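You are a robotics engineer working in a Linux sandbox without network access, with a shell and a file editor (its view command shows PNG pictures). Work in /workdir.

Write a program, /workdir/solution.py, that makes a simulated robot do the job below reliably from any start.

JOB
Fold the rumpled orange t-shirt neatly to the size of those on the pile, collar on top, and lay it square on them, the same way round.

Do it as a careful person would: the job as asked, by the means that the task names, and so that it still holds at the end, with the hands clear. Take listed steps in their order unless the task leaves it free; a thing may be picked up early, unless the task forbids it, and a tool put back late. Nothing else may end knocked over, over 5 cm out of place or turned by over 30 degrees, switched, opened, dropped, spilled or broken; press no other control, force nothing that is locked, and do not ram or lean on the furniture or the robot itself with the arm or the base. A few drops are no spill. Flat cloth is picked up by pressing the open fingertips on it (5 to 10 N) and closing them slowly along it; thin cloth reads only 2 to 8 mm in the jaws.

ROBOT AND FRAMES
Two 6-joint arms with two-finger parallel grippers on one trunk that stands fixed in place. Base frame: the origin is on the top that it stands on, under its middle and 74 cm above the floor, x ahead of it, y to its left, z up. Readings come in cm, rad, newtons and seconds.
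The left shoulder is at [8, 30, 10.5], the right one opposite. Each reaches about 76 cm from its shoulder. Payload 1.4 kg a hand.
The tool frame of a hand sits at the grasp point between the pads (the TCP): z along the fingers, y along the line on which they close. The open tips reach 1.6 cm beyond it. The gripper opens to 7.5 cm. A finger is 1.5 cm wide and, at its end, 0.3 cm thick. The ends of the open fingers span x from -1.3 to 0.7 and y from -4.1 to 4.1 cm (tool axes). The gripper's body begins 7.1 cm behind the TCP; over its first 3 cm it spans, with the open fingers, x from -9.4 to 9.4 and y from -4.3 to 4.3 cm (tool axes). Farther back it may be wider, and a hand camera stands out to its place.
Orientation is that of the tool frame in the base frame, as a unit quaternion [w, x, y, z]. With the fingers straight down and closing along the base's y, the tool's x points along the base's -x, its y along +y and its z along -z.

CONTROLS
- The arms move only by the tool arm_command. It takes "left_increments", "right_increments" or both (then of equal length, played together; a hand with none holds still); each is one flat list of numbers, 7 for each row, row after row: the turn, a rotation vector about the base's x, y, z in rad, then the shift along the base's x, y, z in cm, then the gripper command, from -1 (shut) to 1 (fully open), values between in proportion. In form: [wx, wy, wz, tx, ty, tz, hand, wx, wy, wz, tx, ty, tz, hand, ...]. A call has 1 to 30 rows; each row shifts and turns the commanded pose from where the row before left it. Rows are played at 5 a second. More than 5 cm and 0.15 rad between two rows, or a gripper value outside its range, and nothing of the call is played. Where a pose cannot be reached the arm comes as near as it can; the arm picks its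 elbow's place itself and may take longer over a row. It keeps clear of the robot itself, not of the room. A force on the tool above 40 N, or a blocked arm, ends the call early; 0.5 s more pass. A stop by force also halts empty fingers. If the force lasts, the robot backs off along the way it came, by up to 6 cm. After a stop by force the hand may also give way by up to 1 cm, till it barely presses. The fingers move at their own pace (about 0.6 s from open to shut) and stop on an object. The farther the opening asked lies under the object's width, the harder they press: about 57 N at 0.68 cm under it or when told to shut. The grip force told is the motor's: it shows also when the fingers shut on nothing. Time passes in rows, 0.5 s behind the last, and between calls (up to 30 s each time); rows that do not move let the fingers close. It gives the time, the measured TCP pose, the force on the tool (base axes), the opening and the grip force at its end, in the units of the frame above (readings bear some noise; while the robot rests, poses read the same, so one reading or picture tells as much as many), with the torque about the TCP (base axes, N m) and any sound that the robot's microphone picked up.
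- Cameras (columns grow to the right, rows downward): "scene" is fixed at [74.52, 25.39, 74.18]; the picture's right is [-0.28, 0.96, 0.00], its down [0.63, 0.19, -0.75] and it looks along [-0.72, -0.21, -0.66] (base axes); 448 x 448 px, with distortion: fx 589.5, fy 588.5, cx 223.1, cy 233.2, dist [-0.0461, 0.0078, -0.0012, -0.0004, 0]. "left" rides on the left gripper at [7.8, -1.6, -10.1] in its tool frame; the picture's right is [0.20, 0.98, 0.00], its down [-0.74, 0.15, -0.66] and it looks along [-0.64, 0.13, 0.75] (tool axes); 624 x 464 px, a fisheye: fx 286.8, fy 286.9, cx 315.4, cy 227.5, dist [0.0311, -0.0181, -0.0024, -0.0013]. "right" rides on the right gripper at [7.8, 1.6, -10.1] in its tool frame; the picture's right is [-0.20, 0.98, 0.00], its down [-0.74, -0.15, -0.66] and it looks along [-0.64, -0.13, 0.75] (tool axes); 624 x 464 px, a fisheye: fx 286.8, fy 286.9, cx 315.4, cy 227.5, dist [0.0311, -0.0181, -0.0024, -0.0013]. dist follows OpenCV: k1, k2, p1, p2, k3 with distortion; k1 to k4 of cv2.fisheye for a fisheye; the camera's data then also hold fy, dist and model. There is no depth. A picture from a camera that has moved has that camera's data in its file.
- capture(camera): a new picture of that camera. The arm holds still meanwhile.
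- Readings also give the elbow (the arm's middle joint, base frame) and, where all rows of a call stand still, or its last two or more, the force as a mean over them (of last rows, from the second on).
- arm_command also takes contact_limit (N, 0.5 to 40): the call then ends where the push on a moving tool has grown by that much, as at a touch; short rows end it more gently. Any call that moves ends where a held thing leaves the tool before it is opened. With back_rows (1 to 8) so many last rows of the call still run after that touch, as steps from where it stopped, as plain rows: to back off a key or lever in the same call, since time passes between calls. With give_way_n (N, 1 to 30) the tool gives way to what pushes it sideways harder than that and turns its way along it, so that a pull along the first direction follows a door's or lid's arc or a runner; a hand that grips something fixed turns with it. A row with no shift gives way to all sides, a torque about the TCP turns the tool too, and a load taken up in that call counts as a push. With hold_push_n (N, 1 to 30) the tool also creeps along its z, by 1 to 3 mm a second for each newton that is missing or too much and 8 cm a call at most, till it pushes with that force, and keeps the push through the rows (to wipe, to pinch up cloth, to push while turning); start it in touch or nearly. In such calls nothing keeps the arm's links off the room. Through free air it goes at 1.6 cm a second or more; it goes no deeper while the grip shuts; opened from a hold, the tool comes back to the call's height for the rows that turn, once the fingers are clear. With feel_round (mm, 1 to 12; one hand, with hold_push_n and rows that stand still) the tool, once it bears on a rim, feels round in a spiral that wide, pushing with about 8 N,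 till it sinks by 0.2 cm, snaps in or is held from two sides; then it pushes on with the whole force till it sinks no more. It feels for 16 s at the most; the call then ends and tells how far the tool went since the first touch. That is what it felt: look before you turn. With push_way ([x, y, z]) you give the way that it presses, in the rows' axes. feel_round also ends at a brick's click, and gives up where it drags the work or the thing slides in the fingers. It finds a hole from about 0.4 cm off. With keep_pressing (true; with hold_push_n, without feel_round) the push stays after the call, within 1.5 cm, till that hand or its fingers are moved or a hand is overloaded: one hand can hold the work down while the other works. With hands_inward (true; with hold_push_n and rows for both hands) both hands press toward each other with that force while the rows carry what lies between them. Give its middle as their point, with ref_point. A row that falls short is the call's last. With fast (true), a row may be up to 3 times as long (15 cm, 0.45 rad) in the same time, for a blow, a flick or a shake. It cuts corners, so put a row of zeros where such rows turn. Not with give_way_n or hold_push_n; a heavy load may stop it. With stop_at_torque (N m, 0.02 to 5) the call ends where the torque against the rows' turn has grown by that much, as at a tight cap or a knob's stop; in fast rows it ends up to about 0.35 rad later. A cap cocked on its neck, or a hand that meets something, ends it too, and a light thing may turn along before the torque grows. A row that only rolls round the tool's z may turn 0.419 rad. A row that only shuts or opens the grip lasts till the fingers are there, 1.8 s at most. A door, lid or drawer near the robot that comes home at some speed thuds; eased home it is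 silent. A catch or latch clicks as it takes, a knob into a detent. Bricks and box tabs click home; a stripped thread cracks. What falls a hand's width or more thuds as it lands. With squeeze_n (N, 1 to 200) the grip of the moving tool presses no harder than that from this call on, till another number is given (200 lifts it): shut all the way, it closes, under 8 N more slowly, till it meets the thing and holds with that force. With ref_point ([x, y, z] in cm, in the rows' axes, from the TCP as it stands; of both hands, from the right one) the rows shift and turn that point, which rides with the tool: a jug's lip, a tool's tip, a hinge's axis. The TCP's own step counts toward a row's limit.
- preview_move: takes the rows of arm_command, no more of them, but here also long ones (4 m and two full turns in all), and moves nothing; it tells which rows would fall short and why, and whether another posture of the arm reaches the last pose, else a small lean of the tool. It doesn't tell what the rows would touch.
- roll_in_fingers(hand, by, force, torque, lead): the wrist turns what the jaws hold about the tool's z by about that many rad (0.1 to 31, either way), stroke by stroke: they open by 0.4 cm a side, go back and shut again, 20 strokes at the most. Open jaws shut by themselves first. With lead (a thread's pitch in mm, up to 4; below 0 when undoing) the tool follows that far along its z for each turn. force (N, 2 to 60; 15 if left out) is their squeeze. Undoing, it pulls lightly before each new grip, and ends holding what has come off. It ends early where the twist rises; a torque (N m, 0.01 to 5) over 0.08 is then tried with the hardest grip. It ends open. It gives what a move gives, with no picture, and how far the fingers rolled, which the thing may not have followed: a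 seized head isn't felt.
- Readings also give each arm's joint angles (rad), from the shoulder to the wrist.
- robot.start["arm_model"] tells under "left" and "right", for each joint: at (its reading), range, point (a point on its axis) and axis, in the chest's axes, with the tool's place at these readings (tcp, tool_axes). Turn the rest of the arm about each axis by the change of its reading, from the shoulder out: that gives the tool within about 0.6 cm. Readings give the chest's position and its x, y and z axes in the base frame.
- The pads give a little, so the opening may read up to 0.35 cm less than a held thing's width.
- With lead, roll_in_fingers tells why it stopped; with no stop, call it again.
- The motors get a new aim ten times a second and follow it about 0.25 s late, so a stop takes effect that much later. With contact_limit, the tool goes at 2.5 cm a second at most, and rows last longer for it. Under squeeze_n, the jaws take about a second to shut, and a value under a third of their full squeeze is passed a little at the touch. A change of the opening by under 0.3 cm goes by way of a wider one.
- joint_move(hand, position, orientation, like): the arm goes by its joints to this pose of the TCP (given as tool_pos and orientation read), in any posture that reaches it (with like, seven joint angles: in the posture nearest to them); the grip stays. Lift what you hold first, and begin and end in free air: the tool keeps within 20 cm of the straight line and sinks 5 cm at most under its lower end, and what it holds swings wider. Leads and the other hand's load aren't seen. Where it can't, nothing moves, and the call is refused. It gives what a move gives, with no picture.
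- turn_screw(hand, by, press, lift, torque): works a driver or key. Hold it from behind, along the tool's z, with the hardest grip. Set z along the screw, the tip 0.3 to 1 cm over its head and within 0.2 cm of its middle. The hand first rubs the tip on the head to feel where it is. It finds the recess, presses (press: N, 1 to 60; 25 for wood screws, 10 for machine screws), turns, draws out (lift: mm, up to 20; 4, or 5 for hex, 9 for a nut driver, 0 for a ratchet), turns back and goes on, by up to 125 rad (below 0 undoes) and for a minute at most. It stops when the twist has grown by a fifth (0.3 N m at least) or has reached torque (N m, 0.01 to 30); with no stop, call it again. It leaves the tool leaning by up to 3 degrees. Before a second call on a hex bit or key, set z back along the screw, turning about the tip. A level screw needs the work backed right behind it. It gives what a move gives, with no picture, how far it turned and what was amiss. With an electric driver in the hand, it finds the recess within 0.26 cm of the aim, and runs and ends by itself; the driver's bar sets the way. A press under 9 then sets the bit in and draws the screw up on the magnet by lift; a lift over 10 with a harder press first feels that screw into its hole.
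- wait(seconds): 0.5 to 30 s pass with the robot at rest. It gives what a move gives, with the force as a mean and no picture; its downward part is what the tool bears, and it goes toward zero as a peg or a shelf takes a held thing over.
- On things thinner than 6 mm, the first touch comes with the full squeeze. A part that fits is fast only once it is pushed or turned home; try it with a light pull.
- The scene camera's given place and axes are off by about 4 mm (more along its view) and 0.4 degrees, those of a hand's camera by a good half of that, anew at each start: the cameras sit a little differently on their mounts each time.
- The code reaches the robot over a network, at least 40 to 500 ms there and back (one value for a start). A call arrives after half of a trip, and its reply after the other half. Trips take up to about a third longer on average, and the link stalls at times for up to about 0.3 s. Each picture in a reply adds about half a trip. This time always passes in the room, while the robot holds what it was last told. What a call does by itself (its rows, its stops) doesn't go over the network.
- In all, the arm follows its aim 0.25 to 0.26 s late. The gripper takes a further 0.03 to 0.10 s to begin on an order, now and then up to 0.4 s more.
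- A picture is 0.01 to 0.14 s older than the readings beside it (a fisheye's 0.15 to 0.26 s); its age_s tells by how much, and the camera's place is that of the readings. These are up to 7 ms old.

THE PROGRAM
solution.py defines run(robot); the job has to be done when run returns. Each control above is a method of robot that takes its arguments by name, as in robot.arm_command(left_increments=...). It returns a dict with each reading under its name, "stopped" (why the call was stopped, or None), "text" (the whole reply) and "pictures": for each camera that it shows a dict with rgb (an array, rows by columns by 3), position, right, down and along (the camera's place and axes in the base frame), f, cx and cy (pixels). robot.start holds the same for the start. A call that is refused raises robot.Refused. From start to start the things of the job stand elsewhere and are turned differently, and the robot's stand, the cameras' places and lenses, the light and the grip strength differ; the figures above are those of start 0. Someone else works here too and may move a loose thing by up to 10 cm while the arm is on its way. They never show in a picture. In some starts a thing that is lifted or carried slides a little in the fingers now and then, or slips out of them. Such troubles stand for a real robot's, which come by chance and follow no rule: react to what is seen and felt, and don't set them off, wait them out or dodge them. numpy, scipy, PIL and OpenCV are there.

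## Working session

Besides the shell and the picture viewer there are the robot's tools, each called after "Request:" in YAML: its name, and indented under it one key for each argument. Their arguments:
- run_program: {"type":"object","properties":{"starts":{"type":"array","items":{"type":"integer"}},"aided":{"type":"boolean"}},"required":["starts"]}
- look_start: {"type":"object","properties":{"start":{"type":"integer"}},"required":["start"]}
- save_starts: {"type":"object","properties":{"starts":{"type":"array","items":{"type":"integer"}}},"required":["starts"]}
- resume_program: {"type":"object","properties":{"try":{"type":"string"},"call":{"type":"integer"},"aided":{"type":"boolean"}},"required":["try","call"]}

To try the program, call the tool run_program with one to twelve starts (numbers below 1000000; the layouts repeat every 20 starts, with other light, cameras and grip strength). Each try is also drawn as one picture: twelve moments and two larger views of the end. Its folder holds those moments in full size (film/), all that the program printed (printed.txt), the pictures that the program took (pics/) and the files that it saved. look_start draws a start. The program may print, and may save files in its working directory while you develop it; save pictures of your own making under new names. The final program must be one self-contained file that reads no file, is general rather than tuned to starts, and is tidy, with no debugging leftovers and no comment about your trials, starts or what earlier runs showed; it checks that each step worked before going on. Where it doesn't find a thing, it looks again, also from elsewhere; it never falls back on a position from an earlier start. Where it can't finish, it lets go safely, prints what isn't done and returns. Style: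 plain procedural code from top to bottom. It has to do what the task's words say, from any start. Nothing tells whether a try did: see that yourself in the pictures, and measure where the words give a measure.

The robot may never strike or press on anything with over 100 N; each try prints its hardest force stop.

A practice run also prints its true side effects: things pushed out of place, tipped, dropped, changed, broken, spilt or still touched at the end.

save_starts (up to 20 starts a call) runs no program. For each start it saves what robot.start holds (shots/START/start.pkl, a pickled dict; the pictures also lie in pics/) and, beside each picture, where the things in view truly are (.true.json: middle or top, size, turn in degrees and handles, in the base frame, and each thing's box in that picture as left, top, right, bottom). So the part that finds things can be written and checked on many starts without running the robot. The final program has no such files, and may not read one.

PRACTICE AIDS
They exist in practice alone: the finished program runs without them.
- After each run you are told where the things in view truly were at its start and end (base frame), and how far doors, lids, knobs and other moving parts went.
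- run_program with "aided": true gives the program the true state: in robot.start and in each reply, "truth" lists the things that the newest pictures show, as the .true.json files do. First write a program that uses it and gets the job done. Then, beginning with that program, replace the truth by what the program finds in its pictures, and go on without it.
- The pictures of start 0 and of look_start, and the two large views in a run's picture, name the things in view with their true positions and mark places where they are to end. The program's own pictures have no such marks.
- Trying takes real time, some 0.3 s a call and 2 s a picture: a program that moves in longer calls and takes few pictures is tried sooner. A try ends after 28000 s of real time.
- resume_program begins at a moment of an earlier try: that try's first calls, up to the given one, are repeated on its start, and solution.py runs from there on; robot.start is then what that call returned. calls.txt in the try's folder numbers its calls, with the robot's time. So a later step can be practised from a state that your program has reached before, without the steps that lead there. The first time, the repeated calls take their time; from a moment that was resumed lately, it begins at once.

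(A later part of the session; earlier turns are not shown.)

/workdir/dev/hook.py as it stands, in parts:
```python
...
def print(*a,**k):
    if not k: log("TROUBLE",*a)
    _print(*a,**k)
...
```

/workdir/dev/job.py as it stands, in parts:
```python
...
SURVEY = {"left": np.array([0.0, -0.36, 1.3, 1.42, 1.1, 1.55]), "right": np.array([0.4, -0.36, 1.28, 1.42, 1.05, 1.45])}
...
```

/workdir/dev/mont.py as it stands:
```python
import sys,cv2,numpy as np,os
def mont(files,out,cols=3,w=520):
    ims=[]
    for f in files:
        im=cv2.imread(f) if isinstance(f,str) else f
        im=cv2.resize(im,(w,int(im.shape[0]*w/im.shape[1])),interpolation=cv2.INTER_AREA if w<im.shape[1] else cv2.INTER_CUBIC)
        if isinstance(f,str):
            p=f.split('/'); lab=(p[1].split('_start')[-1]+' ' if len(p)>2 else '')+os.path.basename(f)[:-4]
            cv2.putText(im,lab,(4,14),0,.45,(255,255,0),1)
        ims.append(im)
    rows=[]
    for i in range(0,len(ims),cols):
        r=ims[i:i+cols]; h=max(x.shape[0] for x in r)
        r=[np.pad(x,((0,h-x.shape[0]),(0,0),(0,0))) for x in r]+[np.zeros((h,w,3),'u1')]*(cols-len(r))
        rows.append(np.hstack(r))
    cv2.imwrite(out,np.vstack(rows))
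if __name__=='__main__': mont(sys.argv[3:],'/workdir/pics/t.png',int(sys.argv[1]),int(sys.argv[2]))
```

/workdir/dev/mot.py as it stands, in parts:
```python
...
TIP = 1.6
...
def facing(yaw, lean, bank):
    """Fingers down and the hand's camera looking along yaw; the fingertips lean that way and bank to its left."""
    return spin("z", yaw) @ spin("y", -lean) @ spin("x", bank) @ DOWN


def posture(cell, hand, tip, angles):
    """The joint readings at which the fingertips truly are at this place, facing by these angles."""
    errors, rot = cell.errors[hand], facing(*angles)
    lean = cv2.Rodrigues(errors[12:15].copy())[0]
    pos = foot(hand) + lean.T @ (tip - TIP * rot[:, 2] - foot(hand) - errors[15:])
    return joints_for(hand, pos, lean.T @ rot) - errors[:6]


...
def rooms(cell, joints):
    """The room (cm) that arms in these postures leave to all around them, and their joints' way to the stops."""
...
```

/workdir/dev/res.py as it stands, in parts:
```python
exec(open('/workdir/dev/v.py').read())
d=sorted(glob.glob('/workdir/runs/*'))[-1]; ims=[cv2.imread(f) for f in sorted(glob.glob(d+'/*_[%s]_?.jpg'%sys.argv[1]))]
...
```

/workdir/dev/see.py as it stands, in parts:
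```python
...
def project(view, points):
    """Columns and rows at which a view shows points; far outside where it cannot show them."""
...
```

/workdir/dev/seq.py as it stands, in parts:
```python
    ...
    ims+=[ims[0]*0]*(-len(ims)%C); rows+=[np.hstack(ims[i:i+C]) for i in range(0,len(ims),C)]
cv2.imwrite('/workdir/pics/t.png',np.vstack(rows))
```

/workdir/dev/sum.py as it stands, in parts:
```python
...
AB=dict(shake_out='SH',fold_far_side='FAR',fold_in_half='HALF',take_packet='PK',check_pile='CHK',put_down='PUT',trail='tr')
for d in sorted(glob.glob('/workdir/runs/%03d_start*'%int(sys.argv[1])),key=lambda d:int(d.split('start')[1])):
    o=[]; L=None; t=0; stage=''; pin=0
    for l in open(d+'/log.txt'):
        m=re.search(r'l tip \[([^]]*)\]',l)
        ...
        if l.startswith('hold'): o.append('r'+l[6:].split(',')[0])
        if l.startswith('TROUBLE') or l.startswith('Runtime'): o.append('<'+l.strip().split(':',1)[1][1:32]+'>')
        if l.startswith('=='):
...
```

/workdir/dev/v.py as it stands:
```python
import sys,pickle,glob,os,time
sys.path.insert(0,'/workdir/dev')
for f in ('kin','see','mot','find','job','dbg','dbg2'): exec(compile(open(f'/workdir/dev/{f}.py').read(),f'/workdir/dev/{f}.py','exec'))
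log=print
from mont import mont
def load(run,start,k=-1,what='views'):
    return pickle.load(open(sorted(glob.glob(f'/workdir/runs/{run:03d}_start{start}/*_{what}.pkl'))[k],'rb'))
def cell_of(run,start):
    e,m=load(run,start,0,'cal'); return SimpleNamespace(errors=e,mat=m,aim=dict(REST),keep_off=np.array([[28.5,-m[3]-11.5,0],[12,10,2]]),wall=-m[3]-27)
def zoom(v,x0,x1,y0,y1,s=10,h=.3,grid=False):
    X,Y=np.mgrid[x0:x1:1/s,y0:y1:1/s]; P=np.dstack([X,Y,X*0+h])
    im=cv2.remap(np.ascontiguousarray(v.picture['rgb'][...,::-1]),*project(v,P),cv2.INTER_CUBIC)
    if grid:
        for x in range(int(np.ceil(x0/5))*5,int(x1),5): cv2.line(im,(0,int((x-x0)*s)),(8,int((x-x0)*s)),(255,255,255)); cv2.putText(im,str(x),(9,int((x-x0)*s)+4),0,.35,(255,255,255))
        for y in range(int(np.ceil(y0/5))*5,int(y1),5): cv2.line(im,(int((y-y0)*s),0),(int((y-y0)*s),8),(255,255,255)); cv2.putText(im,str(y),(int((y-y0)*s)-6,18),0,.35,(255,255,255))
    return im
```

```bash
cd /workdir; sed -i "s/split(':',1)\[1\]/split(':',1)[-1]/" dev/sum.py; python3 dev/sum.py 23 | sed 's/<ROUBLE FAILED>//'
```

```text
0: A334 tr25 tr37 len41 A969 b41 rNone tr61 len41 A1105 b13 r6 A936 b44 r2 A1157 b30 r0 A1137 b8(8.9,11.0) r0 A1151 b75(10.8,7.1) tr133 len39 A603 tr156 len37 A823 b99 tr180 len41 A966 b14 r2 <time>  t 520
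1: A362 tr25 len38 A1009 b25 r6 A971 b38 r2 A1227 b13 r0 A1168 b12(10.3,9.7) r0 A1152 b8(9.9,9.3) FAR98 HALF114 [42.8,17.72,0.99,1.07] PK126 g.32/.26 [21.57,19.48,0.99,0.43] g.74/.74 g.73/.69 g.72/.69 g.72/.69 CHK137 [22.97,21.49,0.96,0.6,] <the shirt lies folded on the pi> t 354
2: A349 tr25 len37 A1098 b19 r6 A1047 b28 r2 A1189 b15(12.4,12.7) r0 A1197 b7(10.8,10.4) r0 A1166 b5(9.8,9.7) FAR99 HALF115 [42.69,19.05,1.,1.03] PK127 g.22/.22 [21.91,19.55,0.99,0.65] g.64/.7 g.64/.67 g.62/.67 g.62/.67 CHK138 [23.75,22.76,0.98,0.61] <the shirt lies folded on the pi> t 348
5: A362 tr25 len38 A1074 b36 r2 A1190 b4(11.5,10.9) r0 A1137 b19(9.1,9.4) r0 A1160 b9(9.7,9.9) FAR85 HALF101 [42.97,18.34,1.,1.07] PK113 g.24/.24 [21.5,19.49,0.99,0.27] g.66/.75 g.63/.72 g.63/.72 g.63/.72 CHK124 [24.97,24.53,0.96,1.08] <the shirt does not lie square o> PUT128 PUT140 A242 tr148 tr160 len37 A1283 b16 r3 A1107 b43 r2 A1205 b26 r0 <time>  t 523
8: A344 tr25 len37 A1006 b82 tr48 len41 A974 b49 r2 A1247 b8 r0 A1101 b14(9.3,7.2) r0 A1107 b9(8.9,7.8) r0 A1116 b8(9.7,8.2) FAR121 HALF137 [42.21,18.63,1.,0.92] PK149 g.24/.24 [22.25,19.29,0.99,0.53] <the folded shirt is not like th> PUT153 A410 tr161 tr174 len26 len38 A1094 b9 r6 A811 b97 tr209 <time>  t 524
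9: A355 tr25 len38 A1036 b31 r2 A1187 b10(12.4,11.6) r0 A1129 b12(10.0,9.0) r0 A1120 b8(9.1,9.4) FAR85 HALF101 [42.71,18.79,1.,0.97] PK113 g.4/.25 [19.23,19.76,0.99,0.38] <the folded shirt is not like th> PUT117 A371 tr125 tr137 len41 A887 b72 tr161 len38 A983 b52 rNone tr184 len37 <time>  t 521
11: A343 tr25 tr37 len43 A1018 b26 rNone tr61 len37 A690 tr84 len40 A894 b62 r2 A1207 b8 r0 A1106 b11(8.8,7.9) r0 A1130 b13(9.9,8.1) FAR145 <stopped in row 4 (left hand): t> PUT152 A438 tr160 tr172 len33 len36 A347 tr196 tr208 len30 len39 A1281 b26 r2.5 <time>  t 522
15: A348 tr25 tr37 len39 A880 b23 rNone tr61 len37 A843 b29 r2 A1159 b27 r0 A1179 b14(9.0,12.1) r0 A1142 b12(9.4,9.2) FAR127 HALF143 [42.87,18.33,1.,0.94] PK155 g.25/.32 [21.53,19.2,0.99,0.68] g.68/.74 g.67/.72 g.67/.7 g.65/.7 CHK166 [22.91,22.72,0.97,0.37] <the shirt lies folded on the pi> t 416
16: A343 tr25 len38 A1066 b56 r2 A1227 b10(13.5,11.0) r0 A1133 b52(11.1,7.1) r2 A1072 b58(7.6,7.6) r2 A1084 b85(6.7,8.3) tr97 len39 A842 b97 tr120 len38 A856 b76 tr144 len39 A691 tr167 tr181 <time>  t 522
17: A349 tr25 tr37 len39 A938 b41 r2 A1127 b29(10.3,11.6) r0 A1146 b7(10.1,10.2) FAR85 HALF101 [42.42,17.97,0.99,1.11] PK113 g.33/.24 [21.63,19.3,1.,0.4,] g.75/.73 g.46/.66 g.46/.64 g.44/.64 CHK124 [22.18,22.44,0.97,0.42] <the shirt does not lie square o> PUT128 PUT141 A245 tr149 tr161 len39 A1124 b69 r6 A1010 b36 r2 <time>  t 520
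18: A361 tr25 len40 A1035 b21 r6 A995 b39 r2 A1261 b9 r0 A1137 b12(9.6,8.5) r0 A1160 b7(9.5,9.5) FAR99 HALF115 [42.64,18.45,1.,1.21] PK127 g.24/.24 [22.1,19.45,0.99,0.57] F!133 g.6/.56 g.28/.28 [22.41,19.44,0.98,0.31] g.76/.8 g.72/.68 g.72/.68 g.72/.68 CHK147 [24.26,22.35,0.96,0.61] <the shirt does not lie square o> PUT151 PUT163 A267 tr171 tr183 len37 A844 b79 tr206 <time>  t 522
19: A355 tr25 len40 A1048 b10 r6 A994 b42 r2 A1195 b17(12.1,12.5) r0 A1142 b10(9.0,10.3) r0 A1113 b8(8.6,8.9) FAR100 HALF116 [42.51,17.76,0.99,1.,] PK128 g.4/.26 [23.05,18.44,0.99,0.33] F!134 g.89/.56 g.36/.23 [22.68,18.16,0.99,0.5,] g.82/.82 g.76/.76 g.76/.76 g.76/.76 CHK148 [24.47,19.24,0.98,0.39] <the shirt lies folded on the pi> t 404
```

```bash
cd /workdir; cat > dev/fin.py <<'EOF'
exec(open('/workdir/dev/v.py').read())
import re,ast
r=int(sys.argv[1]); ims=[]
for d in sorted(glob.glob('/workdir/runs/%03d_start*'%r),key=lambda d:int(d.split('start')[1])):
    s=int(d.split('start')[1]); L=open(d+'/log.txt').read().split('\n')
    if len(sys.argv)>2 and str(s) not in sys.argv[2:]: continue
    for i,l in enumerate(L):
        if l.startswith('== check_pile'):
            c=[x for x in L[i:] if ' cap right' in x]
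            if not c: continue
            c=c[0]; n=int(c.split()[1]); v=pickle.load(open(d+'/%03d_pile.pkl'%n,'rb')); sh={2:-5,14:-5,15:-5,18:-5,5:-10,6:-10,10:-10}.get(s%20,0); y=-27.5+sh
            im=zoom(v,12,45,y-16.5,y+16.5,12,6,False); px=lambda p:np.round((np.array(p)[...,1::-1]-[y-16.5,12])*12).astype(np.int32)
            cv2.polylines(im,[px([[28.5+a*11.45,y+b*9.45] for a,b in((1,1),(1,-1),(-1,-1),(-1,1))])],True,(255,255,255))
            if '{' in c:
                t=ast.literal_eval(c[c.index('{'):]); o=np.array([28.5,y,0]); print(s,n,'c',(t['centre']-o).round(1),'neck',(t['neck']-o).round(1),'top',t['top_z'],(t['corners']-o).round(1).tolist())
            cv2.putText(im,f'{s} #{n}',(4,14),0,.5,(255,255,0)); ims.append(im)
mont(ims,'/workdir/pics/t.png',4,396)
EOF
python3 dev/fin.py 23
```

```text
1 141 c [ 1.2 -0.8  5.6] neck [-9.9 -1.7  4.3] top 8.4 [[10.1, -8.8, 6.1], [9.6, 8.7, 6.7], [-9.9, 6.9, 5.4], [-8.7, -10.3, 4.5]]
2 142 c [ 1.1 -0.7  5.5] neck [-10.   -0.8   4.3] top 8.3 [[10.1, -9.2, 5.2], [9.0, 9.5, 6.5], [-9.5, 8.2, 4.3], [-9.0, -10.1, 6.7]]
5 128 c [ 2.4 -3.2  5.3] neck [-10.3  -1.2   4.3] top 9.2 [[12.9, 4.3, 3.1], [-8.8, 8.6, 5.3], [-10.3, -9.4, 6.3], [11.9, -11.4, 0.8]]
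15 170 c [ 0.9 -1.   5.4] neck [-9.7 -0.9  4.3] top 7.9 [[9.9, -9.4, 6.5], [10.0, 8.1, 6.3], [-9.1, 8.2, 4.7], [-9.2, -9.1, 6.6]]
17 128 c [ 1.1 -1.3  5.4] neck [-10.2  -1.8   4.3] top 8.5 [[11.1, 7.2, 5.4], [-8.9, 8.7, 5.2], [-10.2, -9.6, 5.1], [9.4, -10.1, 5.0]]
18 151 c [ 1.3 -0.4  5.5] neck [-10.3  -0.3   4.3] top 8.6 [[11.0, 9.1, 5.9], [-9.4, 7.6, 6.5], [-10.2, -8.5, 5.2], [9.2, -9.6, 5.2]]
19 152 c [ 1.2 -0.5  5.5] neck [-10.6  -0.8   4.3] top 8.4 [[9.9, -9.6, 6.4], [10.9, 8.0, 4.2], [-10.0, 8.0, 4.7], [-11.1, -7.1, 5.2]]
```

View /workdir/pics/t.png

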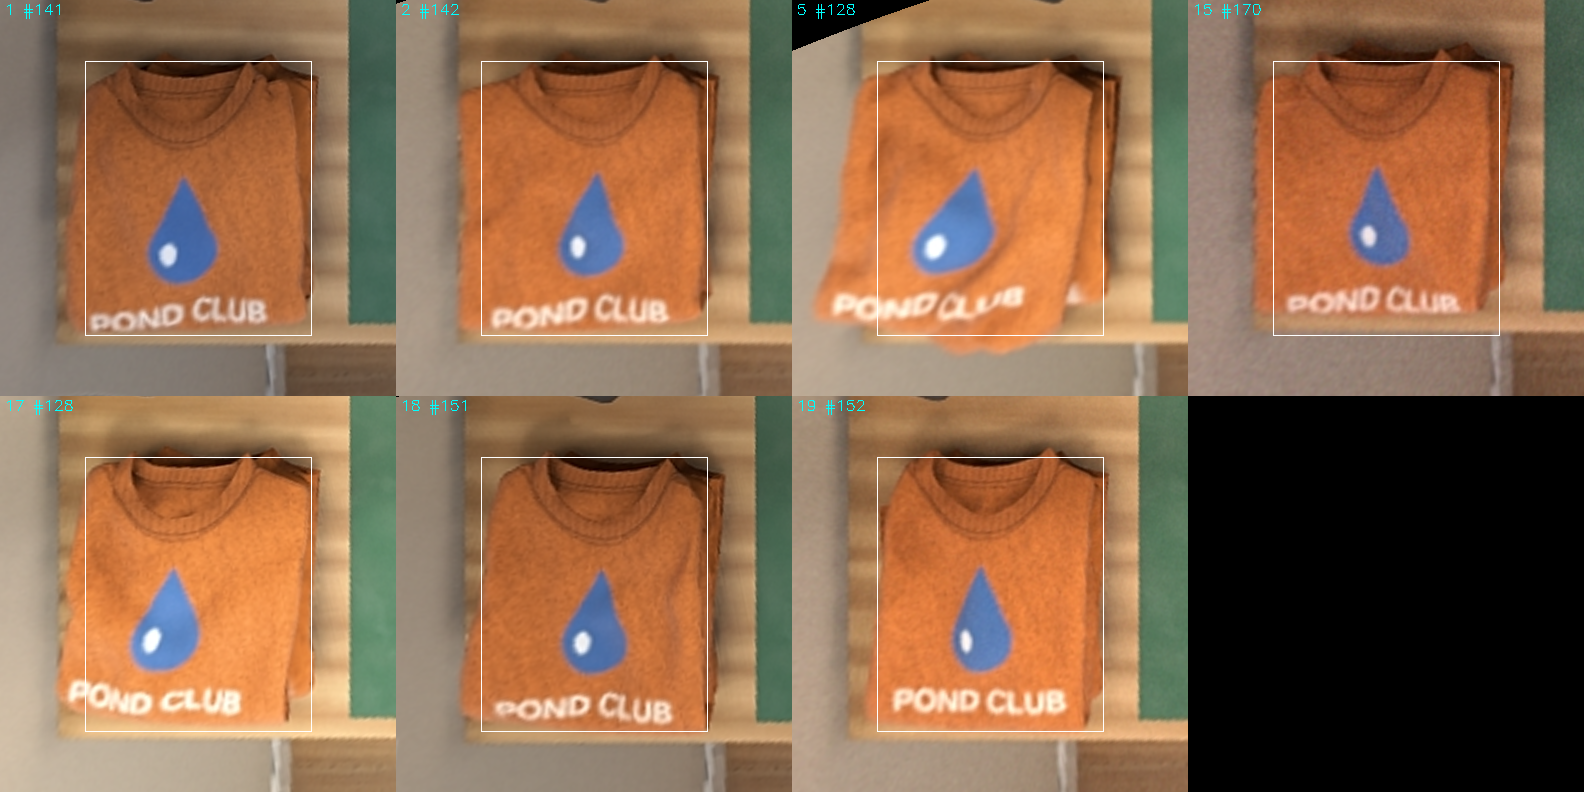

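```bash
cd /workdir; cat > dev/lg.sh <<'EOF'
# run start from to
f=/workdir/runs/$(printf %03d $1)_start$2/log.txt
awk -v a=$3 -v b=$4 '/^# /{n=$2} n>=a&&n<=b' $f | grep -v "cap [lr]" | sed "s/real [0-9]*//; s/  */ /g; s/tip //g; s/'//g; s/(the readings.*//; s/\[ /[/g; s/rows //; s/centre.*top_z/z/" | cut -c1-${5:-200}
EOF
chmod +x dev/lg.sh; dev/lg.sh 23 5 117 124; echo; dev/lg.sh 23 17 119 123; echo; dev/lg.sh 23 18 132 134; echo; dev/lg.sh 23 11 145 152 260
cat > /tmp/t13.py <<'EOF'
exec(open('/workdir/dev/v.py').read())
ims=[]
for s,ns in ((8,(141,153)),(9,(105,117)),(19,(120,132)),(2,(119,131))):
  for n in ns:
    vs=pickle.load(open(f'/workdir/runs/023_start{s}/{n:03d}_views.pkl','rb')); ims.append(zoom(vs[1] if n==ns[1] else vs[0],8,46,-19,35,8,1.5,True))
mont(ims,'/workdir/pics/t.png',4,400)
EOF
python3 /tmp/t13.py
```

```text
# 117 cap scene {z: 3.8, own_corners: [[25.6, -10.0, 1.5], [19.1, -10.1, 1.1], [26.8, -4.4, 2.4], [25.1, 2.8, 0.5]], lies_open: 0.27, neck: [20.7, -10.5, 0.8]}
cloth 405 printed 50.24
block [23.27 -1.18] -101.25 [21.5 19.49 0.99 0.27]
pinch [array([17.64, -4.64]), array([27.36, -6.16])] [[-101.0, 0.0, 18.0], [79.0, 0.0, 18.0]] 0.0
# 118 t 281.1 24 | l [12.5 -0.4 9.8] [-101 1 7] err [-0.2 -0. 0.4] F [0 2 1] gap 6.81 | r [32.4 -10.3 10. ] [78 1 6] err [0.1 0.1 0.6] F [0 0 0] gap 6.78
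# 119 t 284.9 16 | l [18. -5.2 0.4] [-102 0 31] err [0.3 -0.5 2.3] F [-2 -2 9] gap 0.66 | r [27.8 -6.1 0.7] [78 1 26] err [0.4 -0. 2.5] F [-1 -2 10] gap 0.75
# 120 t 288.1 11 | l [18.4 -0.7 22.7] [-102 6 33] err [-0. 0. -0.8] F [1 0 -3] gap 0.63 | r [28. -2.1 22.8] [79 19 -13] err [-0.1 0.1 -0.6] F [-2 -4 -5] gap 0.72
# 121 t 294.1 25 | l [40.1 -33.2 23.2] [180 -3 72] err [-0.4 0.3 -0.2] F [-4 6 -2] gap 0.63 | r [40.4 -43.2 23.5] [-1 22 -10] err [-0.2 0.2 0.1] F [-5 1 -5] gap 0.72
# 122 t 299.5 22 | l [23.9 -33. 5.3] [178 2 37] err [-0.1 -0. 0.9] F [-3 13 -3] gap 0.63 | r [24.9 -43. 5.3] [-1 2 4] err [0.8 -0.1 0.8] F [0 0 4] gap 0.72
# 123 t 300.8 3 | l [23.9 -32.5 5.3] [177 2 38] err [-0.1 -0.9 0.6] F [2 -8 1] gap 3.0 | r [24.5 -43.9 4.9] [-1 1 2] err [0.4 0.5 0.3] F [-1 1 1] gap 2.97
# 124 t 303.1 8 | l [24.1 -27.9 11.5] [178 3 36] err [-0.1 0.1 -0.7] F [-2 4 -2] gap 3.0 | r [23.9 -47.5 11.6] [5 -3 -8] err [0. 0.4 -0.5] F [-1 1 -2] gap 2.97
== check_pile 124

# 119 t 285.2 16 | l [17.6 -6.4 0.5] [-102 1 31] err [0.5 -0.4 2.4] F [-2 -2 11] gap 0.75 | r [27.3 -7.9 0.6] [79 1 26] err [0.5 -0.1 2.4] F [1 -1 9] gap 0.73
# 120 t 288.4 11 | l [17.7 -2. 22.5] [-102 8 34] err [-0.1 0.1 -0.9] F [0 -3 0] gap 0.46 | r [27.5 -3.6 22.8] [80 17 -14] err [0. 0.3 -0.6] F [3 2 1] gap 0.66
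# 121 t 293.2 19 | l [40.1 -22.4 23. ] [-177 7 55] err [-0.2 0.6 -0.4] F [-4 4 -2] gap 0.46 | r [40.1 -32.8 23.5] [-1 24 6] err [-0.1 0.1 0. ] F [-2 0 -3] gap 0.64
# 122 t 298.7 22 | l [24.3 -22.5 5.5] [179 -1 24] err [0.6 0.2 1.2] F [1 3 2] gap 0.44 | r [24.2 -32.5 5.1] [-1 2 9] err [0.6 0. 0.9] F [1 1 5] gap 0.64
# 123 t 300.1 3 | l [24.2 -22.1 5.1] [179 -1 24] err [0.5 -0.8 0.6] F [3 -7 3] gap 2.99 | r [23.9 -33.7 4.9] [0 1 6] err [0.3 0.3 0.4] F [0 0 1] gap 3.06

# 132 t 336.2 24 | l [12.1 -1.2 9.9] [-101 1 7] err [-0.2 0.1 0.5] F [0 -1 2] gap 6.84 | r [32. -12.1 10. ] [78 1 7] err [0. -0. 0.6] F [1 1 3] gap 6.76
# 133 t 338.5 16 | l [13.6 -5.6 0.8] [-102 1 7] err [-3.3 0.4 3.3] F [1 1 0] gap 6.84 | r [30.3 -8.1 0.7] [79 0 7] err [3. -0.6 2.7] F [0 0 1] gap 6.76 stopped in row 8 (left hand): the force on the t
# 134 t 340.0 4 | l [17.9 -6.7 0.7] [-102 1 31] err [0.5 -0.6 2.7] F [-2 -2 12] gap 0.6 | r [27.4 -7.4 0.6] [78 1 26] err [0.6 -0.1 2.4] F [0 -3 11] gap 0.56

# 145 cap scene {z: 2.2, own_corners: [[34.4, -16.3, 0.9], [14.4, -14.2, 1.4], [28.1, 18.3, 1.1], [46.0, 16.7, 0.5]], lies_open: 0.76, neck: [22.1, 27.7, 0.2]}
cloth 1130 printed 0.0
fit [21.08 7.21 -3.79 173.38 -11.18 -0.19 0.37 0.67] 13 creases [9.95 8.1 ]
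== fold_far_side 145
# 146 t 324.9 7 | r [34.1 -27.5 25. ] [-31 21 14] err [0. 0.4 0.7] F [0 1 1] gap 0.33
pinch [array([38.8, 16. ])] [[-97.0, 0.0, 0.0]] 0.0
# 147 t 330.4 24 | l [38.9 15.9 9.6] [-96 1 0] err [0.1 -0.1 0.6] F [0 1 1] gap 3.5
# 148 t 333.7 11 | l [39.1 15.8 0. ] [-96 0 1] err [0.2 -0.2 1.6] F [-2 1 9] gap 0.28
# 149 t 335.6 6 | l [34.3 16.5 0.9] [-97 0 0] err [0.5 -0.1 -0.1] F [5 -2 0] gap 0.28
# 150 t 337.0 3 | l [34. 16.4 1. ] [-97 0 0] err [0.2 -0.2 -0.2] F [1 -1 0] gap 2.5
# 151 t 338.9 6 | l [33.8 16.6 8. ] [-97 -1 -1] err [0. -0. -0.7] F [0 1 -2] gap 2.5
# 152 t 340.2 25 | l [33.6 16.7 10.3] [-83 4 1] err [4.9 -2.2 -27.8] F [0 -1 1] gap 0.35 | r [34. -26.1 25.1] [-33 20 16] err [11.7 -15.9 -14.4] F [-1 0 -2] gap 0.33 stopped in row 4 (left hand): the held thing left the tool; the commanded pose is now the meas
TROUBLE Setback: stopped in row 4 (left hand): the held thing left the tool; the commanded pose is now the measured one
== put_down 152
```

View /workdir/pics/t.png

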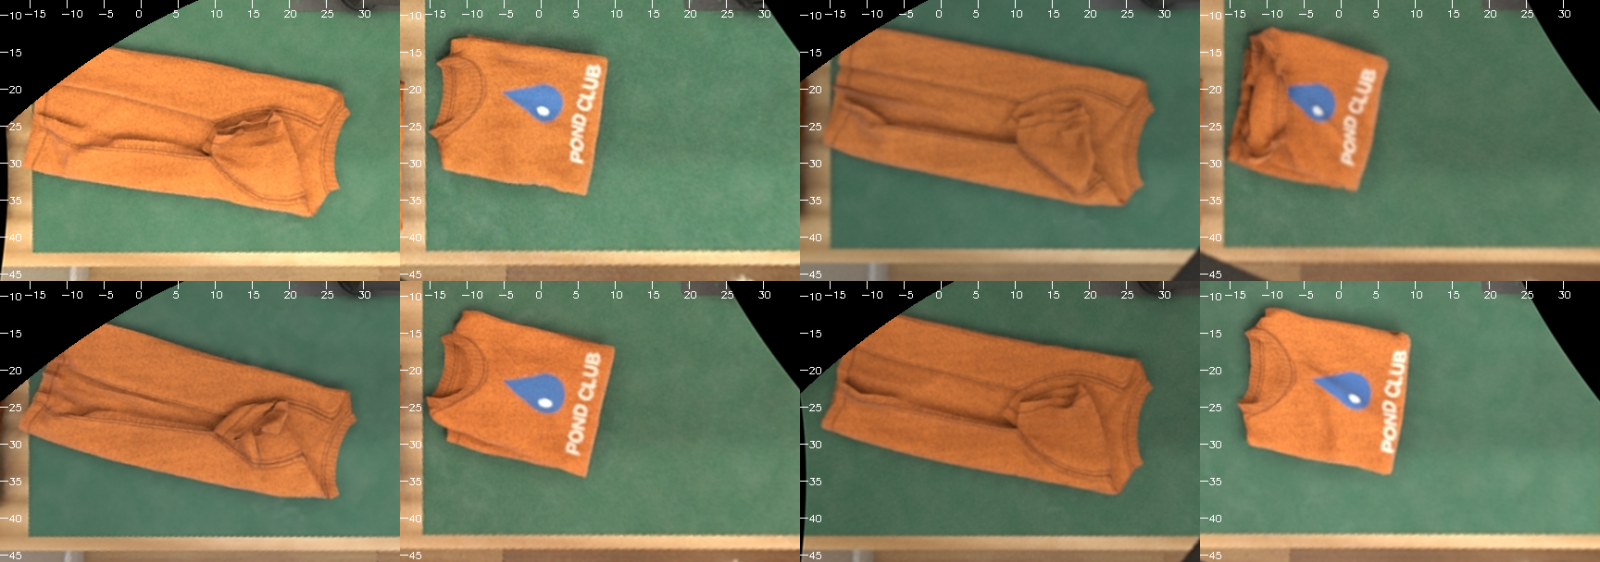

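```bash
cd /workdir; cat dev/seq.py; python3 - <<'EOF'
exec(open('/workdir/dev/v.py').read())
import re
ims=[]
for s in (0,16,11,15,9):
    d=f'/workdir/runs/023_start{s}'; n=0; ns=[]
    for l in open(d+'/log.txt'):
        if l[0]=='#': n=int(l.split()[1])
        if l.startswith('fit'): ns.append(n)
    pick={0:[0,3,4,5,6],16:[1,2,3,4,5,6],11:[0],15:[0],9:[4,5]}[s]
    for k in pick:
        im=cv2.imread(d+'/%03d_top.jpg'%ns[k])[:,130:]; cv2.putText(im,f'{s} #{ns[k]}',(4,14),0,.5,(255,255,0)); ims.append(im)
mont(ims,'/workdir/pics/t.png',5,360)
EOF
```

```text
import sys,glob,cv2,numpy as np
r=int(sys.argv[1]); W=int(sys.argv[2]); C=int(sys.argv[3]); rows=[]
for s in sys.argv[4:]:
    fs=sorted(glob.glob(f'/workdir/runs/{r:03d}_start{s}/*_top.jpg'))[1:]; ims=[]
    for f in fs:
        im=cv2.imread(f)[10:225]; im=im[:,:360] if glob.glob(f[:-7]+'pile.pkl') else im[:,125:485]; im=cv2.resize(im,(W,W*215//360),interpolation=cv2.INTER_AREA); cv2.putText(im,s+':'+f[-11:-8],(2,11),0,.4,(255,255,0)); ims.append(im)
    ims+=[ims[0]*0]*(-len(ims)%C); rows+=[np.hstack(ims[i:i+C]) for i in range(0,len(ims),C)]
cv2.imwrite('/workdir/pics/t.png',np.vstack(rows))
```

View /workdir/pics/t.png

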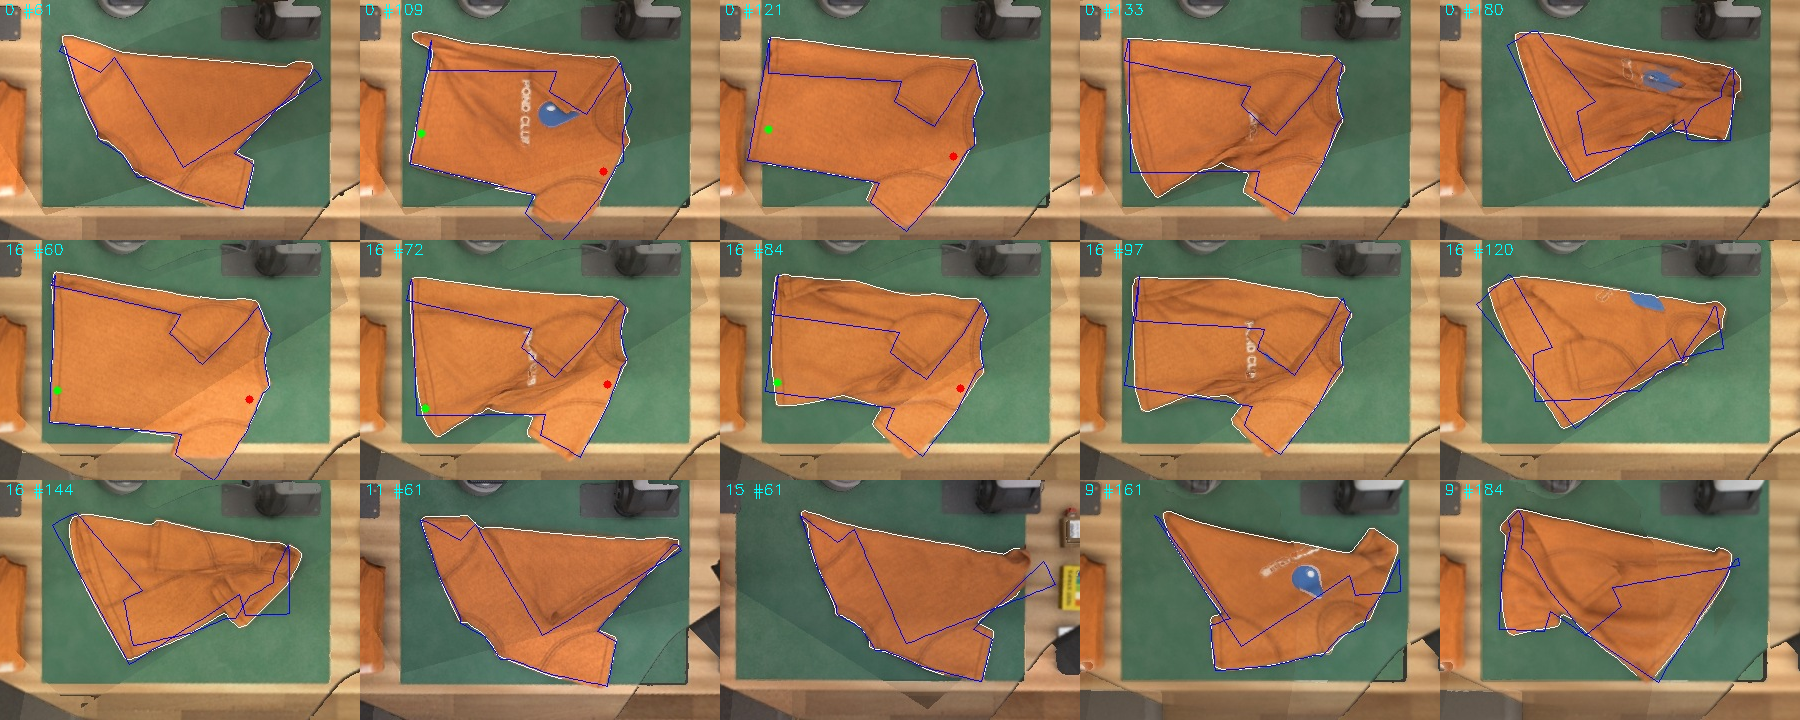

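```bash
cd /workdir; cat > dev/lays.py <<'EOF'
import sys,re,glob,numpy as np,ast
np.set_printoptions(precision=1,suppress=True,linewidth=200)
for d in sorted(glob.glob('/workdir/runs/%03d_start*'%int(sys.argv[1])),key=lambda d:int(d.split('start')[1])):
    rank=None; sp=[]; on=0
    for l in open(d+'/log.txt'):
        if l.startswith('hold'): rank=l[6:].split(',')[0]; sp=[]; on=rank in('0','2'); want=l.strip().split('(')[-1][:4]
        m=re.findall(r'tip \[([^]]*)\].*?gap ([\d.]+)',l)
        if on and len(m)==2:
            a,b=[np.array(x[0].split(),float) for x in m]
            if float(m[0][1])<1 and a[2]<37.5: sp.append('%.1f'%np.linalg.norm(a-b)+('' if sp else '(%s/%s)'%(m[0][1],m[1][1])))
        if on and l.startswith('fit'): m=re.search(r'\] (\d+) creases \[(.*)\]',l); print(d.split('start')[1],'r'+rank,want,*sp[:6],'b'+m[1],np.array(m[2].split(),float)); on=0
EOF
python3 dev/lays.py 23
```

```text
0 r2 39.6 36.5(0.3/0.4) 35.0 38.5 38.2 38.0 b30 [ 9.7 13.9]
0 r0 38.8 36.7(0.3/0.3) 35.2 37.8 37.7 38.0 b8 [ 8.9 11. ]
0 r0 38.8 37.1(0.36/0.2) 35.4 37.7 37.2 37.6 b75 [10.8  7.1]
1 r2 39.6 37.7(0.3/0.28) 35.7 39.0 38.6 38.9 b13 [13.7 12.8]
1 r0 38.8 38.2(0.28/0.32) 36.1 38.0 37.8 38.3 b12 [10.3  9.7]
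1 r0 38.8 38.5(0.29/0.33) 37.0 38.2 37.9 38.1 b8 [9.9 9.3]
2 r2 39.6 37.4(0.34/0.28) 35.7 38.7 38.2 38.4 b15 [12.4 12.7]
2 r0 38.8 37.5(0.31/0.34) 35.9 38.3 38.2 38.2 b7 [10.8 10.4]
2 r0 38.8 39.2(0.31/0.31) 37.0 38.0 38.4 b5 [9.8 9.7]
5 r2 39.6 37.6(0.33/0.3) 36.2 39.0 38.6 38.5 b4 [11.5 10.9]
5 r0 38.8 38.6(0.3/0.27) 37.0 38.4 38.2 37.9 b19 [9.1 9.4]
5 r0 38.8 38.8(0.27/0.21) 37.1 38.4 38.2 37.8 b9 [9.7 9.9]
5 r2 39.6 37.5(0.3/0.27) 36.0 38.9 38.8 38.9 b26 [14.4  7.8]
8 r2 39.6 36.5(0.31/0.33) 34.7 38.2 38.3 37.8 38.2 b8 [15.1  9.7]
8 r0 38.8 37.8(0.31/0.33) 36.5 38.1 37.7 38.1 b14 [9.3 7.2]
8 r0 38.8 37.9(0.33/0.29) 36.8 38.0 37.8 38.0 b9 [8.9 7.8]
8 r0 38.8 37.8(0.33/0.31) 36.8 37.9 37.5 37.8 b8 [9.7 8.2]
9 r2 39.6 35.3(0.32/0.36) 33.3 37.2 38.2 37.7 37.7 b10 [12.4 11.6]
9 r0 38.8 38.1(0.32/0.25) 36.6 38.1 37.8 38.0 b12 [10.  9.]
9 r0 38.8 38.1(0.29/0.29) 36.5 37.9 37.9 38.3 b8 [9.1 9.4]
11 r2 39.6 36.3(0.25/0.25) 34.5 38.2 38.6 38.4 38.6 b8 [15.1  8.5]
11 r0 38.8 38.4(0.28/0.25) 36.8 37.9 37.9 38.1 b11 [8.8 7.9]
11 r0 38.8 38.2(0.3/0.3) 36.5 37.9 37.9 38.1 b13 [9.9 8.1]
15 r2 39.6 15.5(0.23/0.25) 15.2 19.0 22.0 25.1 28.0 b27 [15.2  9.8]
15 r0 38.8 36.7(0.32/0.3) 35.2 38.2 37.9 38.0 b14 [ 9.  12.1]
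15 r0 38.8 38.9(0.32/0.27) 37.0 38.2 38.2 38.3 b12 [9.4 9.2]
16 r2 39.6 37.5(0.31/0.31) 35.8 39.0 38.8 39.1 b10 [13.5 11. ]
16 r0 38.8 38.5(0.35/0.2) 36.7 38.2 38.2 38.3 b52 [11.1  7.1]
16 r2 39.6 36.8(0.27/0.27) 35.2 39.0 39.0 39.1 b58 [7.6 7.6]
16 r2 39.6 36.5(0.31/0.23) 34.8 39.0 39.0 38.7 39.0 b85 [6.7 8.3]
17 r2 39.6 38.0(0.31/0.31) 36.3 39.2 38.9 38.8 b29 [10.3 11.6]
17 r0 38.8 37.2(0.22/0.31) 35.7 38.4 38.0 38.3 b7 [10.1 10.2]
18 r2 39.6 38.4(0.32/0.32) 36.8 38.9 38.8 38.9 b9 [15.2 11.2]
18 r0 38.8 38.7(0.32/0.32) 36.9 38.1 38.2 38.4 b12 [9.6 8.5]
18 r0 38.8 38.4(0.32/0.32) 36.7 38.3 38.0 38.3 b7 [9.5 9.5]
19 r2 39.6 38.6(0.82/0.86) 38.4 36.9 39.0 38.7 38.8 b17 [12.1 12.5]
19 r0 38.8 38.0(0.33/0.33) 36.2 38.3 37.7 38.2 b10 [ 9.  10.3]
19 r0 38.8 38.3(0.3/0.3) 37.2 38.4 38.1 38.3 b8 [8.6 8.9]
```

```bash
cd /workdir; ls runs/023_start16/film runs/023_start17/film | head -30; python3 - <<'EOF'
exec(open('/workdir/dev/v.py').read())
ims=[]
for s,n in ((0,133),(16,72),(16,84),(16,97)):
    vs=pickle.load(open(f'/workdir/runs/023_start{s}/{n:03d}_views.pkl','rb')); ims.append(zoom(vs[0],6,50,-18,36,12,.5,True))
ims+=[cv2.imread(sorted(glob.glob('/workdir/runs/023_start17/film/*'))[k]) for k in (-3,-2)]
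mont(ims,'/workdir/pics/t.png',3,560)
EOF
```

```text
runs/023_start16/film:
00_0s.png
01_26s.png
02_59s.png
03_89s.png
04_114s.png
05_160s.png
06_204s.png
07_269s.png
08_326s.png
09_395s.png
10_495s.png
11_522s.png

runs/023_start17/film:
00_0s.png
01_29s.png
02_54s.png
03_86s.png
04_129s.png
05_181s.png
06_218s.png
07_275s.png
08_354s.png
09_426s.png
10_463s.png
11_520s.png
```

View /workdir/pics/t.png

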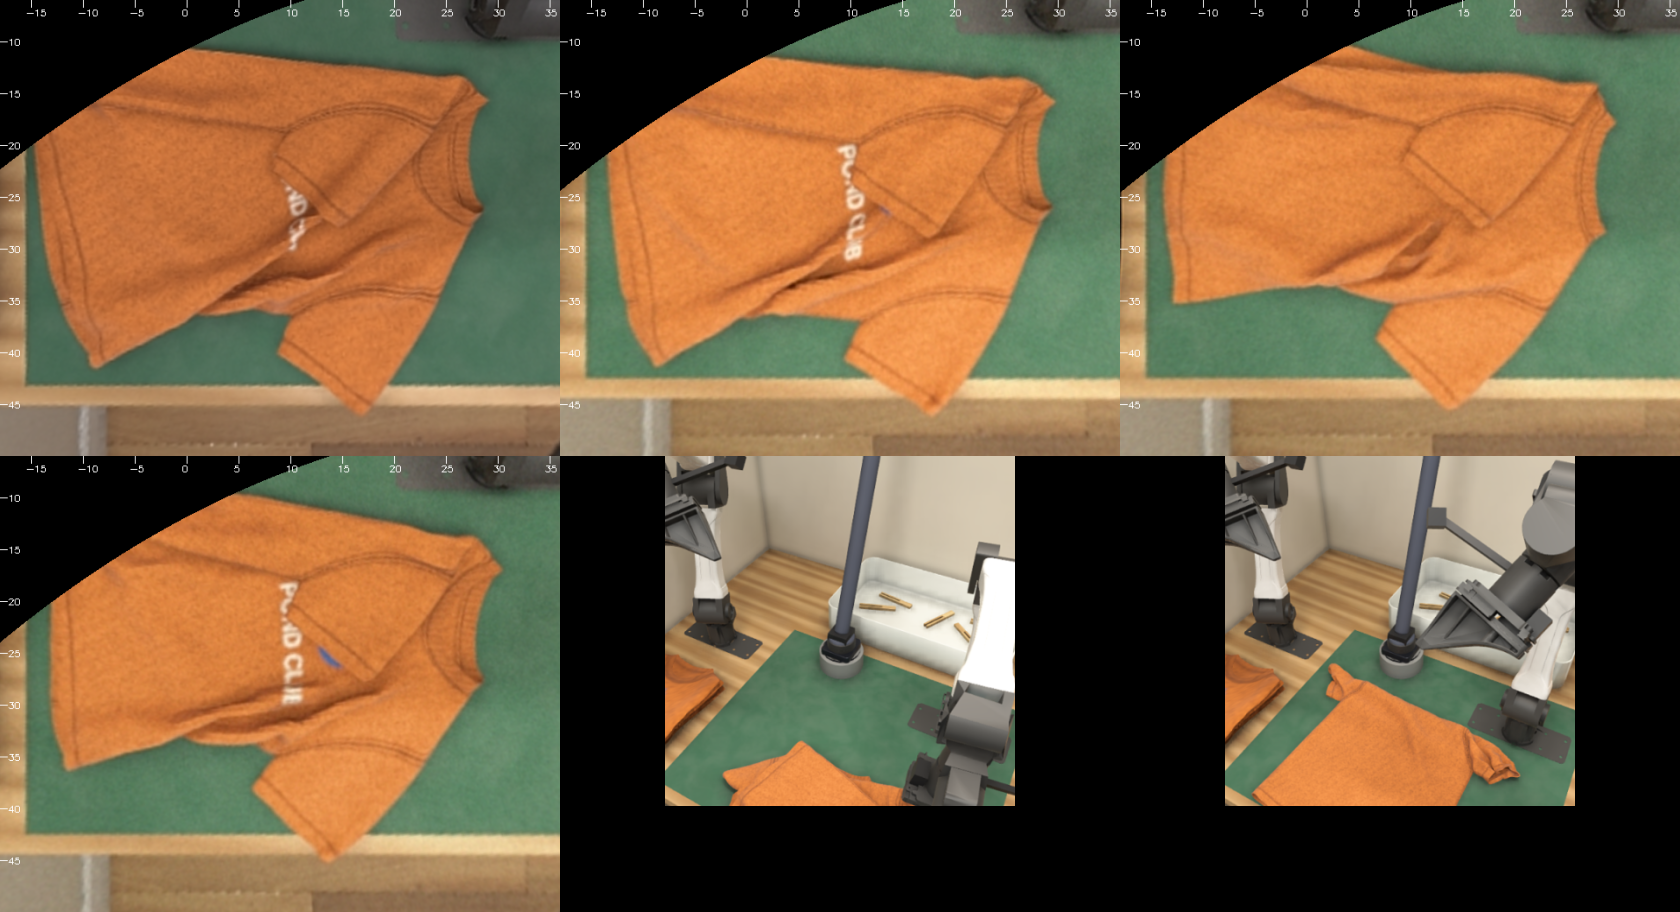

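```bash
cd /workdir; cat > /tmp/t11.py <<'EOF'
exec(open('/workdir/dev/v.py').read())
v=load(18,0,0,'pile'); occ=np.zeros((464,624),'u1'); cv2.fillPoly(occ,[np.array([[312,180],[255,300],[235,385],[240,464],[440,464],[440,380],[400,310]])],1)
occ[[0,-1]]=1; occ[:,[0,-1]]=1; Y,X=np.mgrid[0:464,0:624]; occ[np.hypot(X-315,Y-227)>298]=1; D=ndi.distance_transform_edt(occ==0)
res=[]
cs=[cell_of(18,0),cell_of(18,5)]
for yaw in range(-180,180,15):
 for lean in range(-60,61,10):
  for bank in range(-60,61,10):
   R=facing(yaw,lean,bank)
   for off in ((0,0,42),(0,0,48),(0,0,36),(0,5,42),(0,5,48),(4,0,44),(4,5,44),(-4,3,44)):
    w=SimpleNamespace(picture=v.picture,origin=np.array(off,float),axes=R@v.mount[1])
    P=np.array([[a,b,5] for a in np.linspace(-14,14,5) for b in np.linspace(-12,12,5)]); x,y=project(w,P); m=ndi.map_coordinates(D,[y,x],order=1).min()
    if m<=0: continue
    o=[]
    for c in cs:
     mid=c.keep_off[0]; tip=mid+off-R@v.mount[0]+TIP*R[:,2]
     c.aim=dict(SURVEY); q=posture(c,'right',tip,(yaw,lean,bank)); o.append(rooms(c,{'right':q}).min())
    res.append((round(m),round(min(o),1),off,yaw,lean,bank,(tip-mid).round(1),q.round(2)))
for r in sorted(res,key=lambda r:-min(r[0]/15,r[1]))[:14]: print(*r)
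EOF
python3 /tmp/t11.py
```

```text
27 0.8 (-4, 3, 44) -120 -20 40 [-0.6 -3.5 32. ] [-1.05 -0.41  1.56  1.46  1.    1.4 ]
11 0.6 (-4, 3, 44) -120 -20 50 [ 0.6 -4.7 33.2] [-1.05 -0.52  1.69  1.22  0.97  1.51]
6 2.4 (0, 5, 48) -105 -20 50 [ 6.4 -1.2 37.2] [-0.78 -0.28  1.38  1.29  0.98  1.53]
5 2.3 (4, 5, 44) -105 -20 40 [ 9.  -0.4 32. ] [-0.65 -0.19  1.44  1.28  1.07  1.54]
2 1.9 (0, 5, 42) -105 -10 40 [ 4.5 -2.4 30.9] [-0.77 -0.28  1.49  1.35  1.14  1.33]
1 0.2 (4, 5, 44) -90 -20 40 [10.2  1.1 32. ] [-0.64 -0.02  1.27  1.42  0.95  1.29]
18 -0.1 (0, 5, 42) -120 -10 40 [ 2.4 -3.3 30.9] [-0.76 -0.42  1.58  1.31  1.3   1.56]
13 -0.2 (4, 5, 44) -120 -10 40 [ 6.4 -3.3 32.9] [-0.62 -0.28  1.41  1.31  1.38  1.68]
6 -0.4 (4, 0, 44) -120 -30 40 [ 8.5 -4.7 31.5] [-0.8  -0.26  1.6   1.13  1.01  1.76]
13 -0.4 (0, 0, 48) -120 -30 50 [ 5.6 -6.  36.6] [-0.93 -0.35  1.54  1.14  0.94  1.76]
9 -0.5 (4, 0, 44) -120 -20 40 [ 7.4 -6.5 32. ] [-0.81 -0.21  1.46  1.24  1.14  1.64]
4 -0.5 (-4, 3, 44) -105 -20 50 [ 2.4 -3.2 33.2] [-1.01 -0.36  1.59  1.31  0.83  1.29]
4 -0.6 (-4, 3, 44) 135 -30 -30 [-0.4  9.6 32.1] [ 0.43 -0.66  1.67  1.43  1.8  -2.07]
9 -0.7 (0, 5, 48) -105 -20 40 [ 5.  -0.4 36. ] [-0.77 -0.17  1.2   1.56  1.01  1.42]
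```

```bash
cd /workdir; for s in 1 2 5 8 9 15 17 18 19; do echo -n "$s: "; grep -E "^== (fold|take|check)|cap scene" runs/023_start$s/log.txt | grep -B1 -A7 -m1 fold_far | sed "s/.*'centre': \[[^,]*,[^,]*, \([0-9.]*\).*top_z': \([0-9.]*\).*/\1\/\2/; s/== //; s/ [0-9]*$//" | tr '\n' ' '; echo; done; python3 - <<'EOF'
exec(open('/workdir/dev/v.py').read())
ims=[]
for s,n in ((2,119),(15,147),(18,119),(2,131),(15,159),(18,131)):
    vs=pickle.load(open(f'/workdir/runs/023_start{s}/{n:03d}_views.pkl','rb')); v=vs[2]; x,y=project(v,np.array([[27,14,1.] if len(ims)<3 else [23,-2,1]])); x,y=int(x[0]),int(y[0])
    im=np.pad(v.picture['rgb'][...,::-1],((120,120),(120,120),(0,0))); ims.append(cv2.resize(im[y+40:y+200,x:x+240],None,fx=2.3,fy=2.3,interpolation=cv2.INTER_CUBIC))
mont(ims,'/workdir/pics/t.png',3,520)
EOF
```

```text
1: 0.4/2.2 fold_far_side 0.6/3.3 fold_in_half 0.8/3.3 take_packet 1.3/4.8 check_pile 
2: 0.4/2.0 fold_far_side 0.5/3.2 fold_in_half 0.7/2.7 take_packet 1.3/4.6 check_pile 
5: 0.4/2.1 fold_far_side 0.5/2.7 fold_in_half 0.7/3.4 take_packet 1.3/3.8 check_pile 5.3/9.2 
8: 0.5/2.6 fold_far_side 0.5/2.6 fold_in_half 0.7/3.4 take_packet 1.3/4.9 1.3/4.9 1.3/4.9 
9: 0.4/2.2 fold_far_side 0.6/3.5 fold_in_half 0.7/3.4 take_packet 1.5/6.5 1.5/6.5 1.5/6.5 
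15: 0.4/3.0 fold_far_side 0.6/3.1 fold_in_half 0.8/3.4 take_packet 1.3/3.7 check_pile 
17: 0.4/1.7 fold_far_side 0.6/3.7 fold_in_half 0.7/2.8 take_packet 1.3/4.1 check_pile 5.4/8.5 
18: 0.4/1.8 fold_far_side 0.6/3.3 fold_in_half 0.8/3.7 take_packet 1.3/4.6 1.3/4.6 check_pile 
19: 0.5/2.4 fold_far_side 0.5/2.7 fold_in_half 0.8/3.9 take_packet 1.3/3.8 1.3/3.6 check_pile 
```

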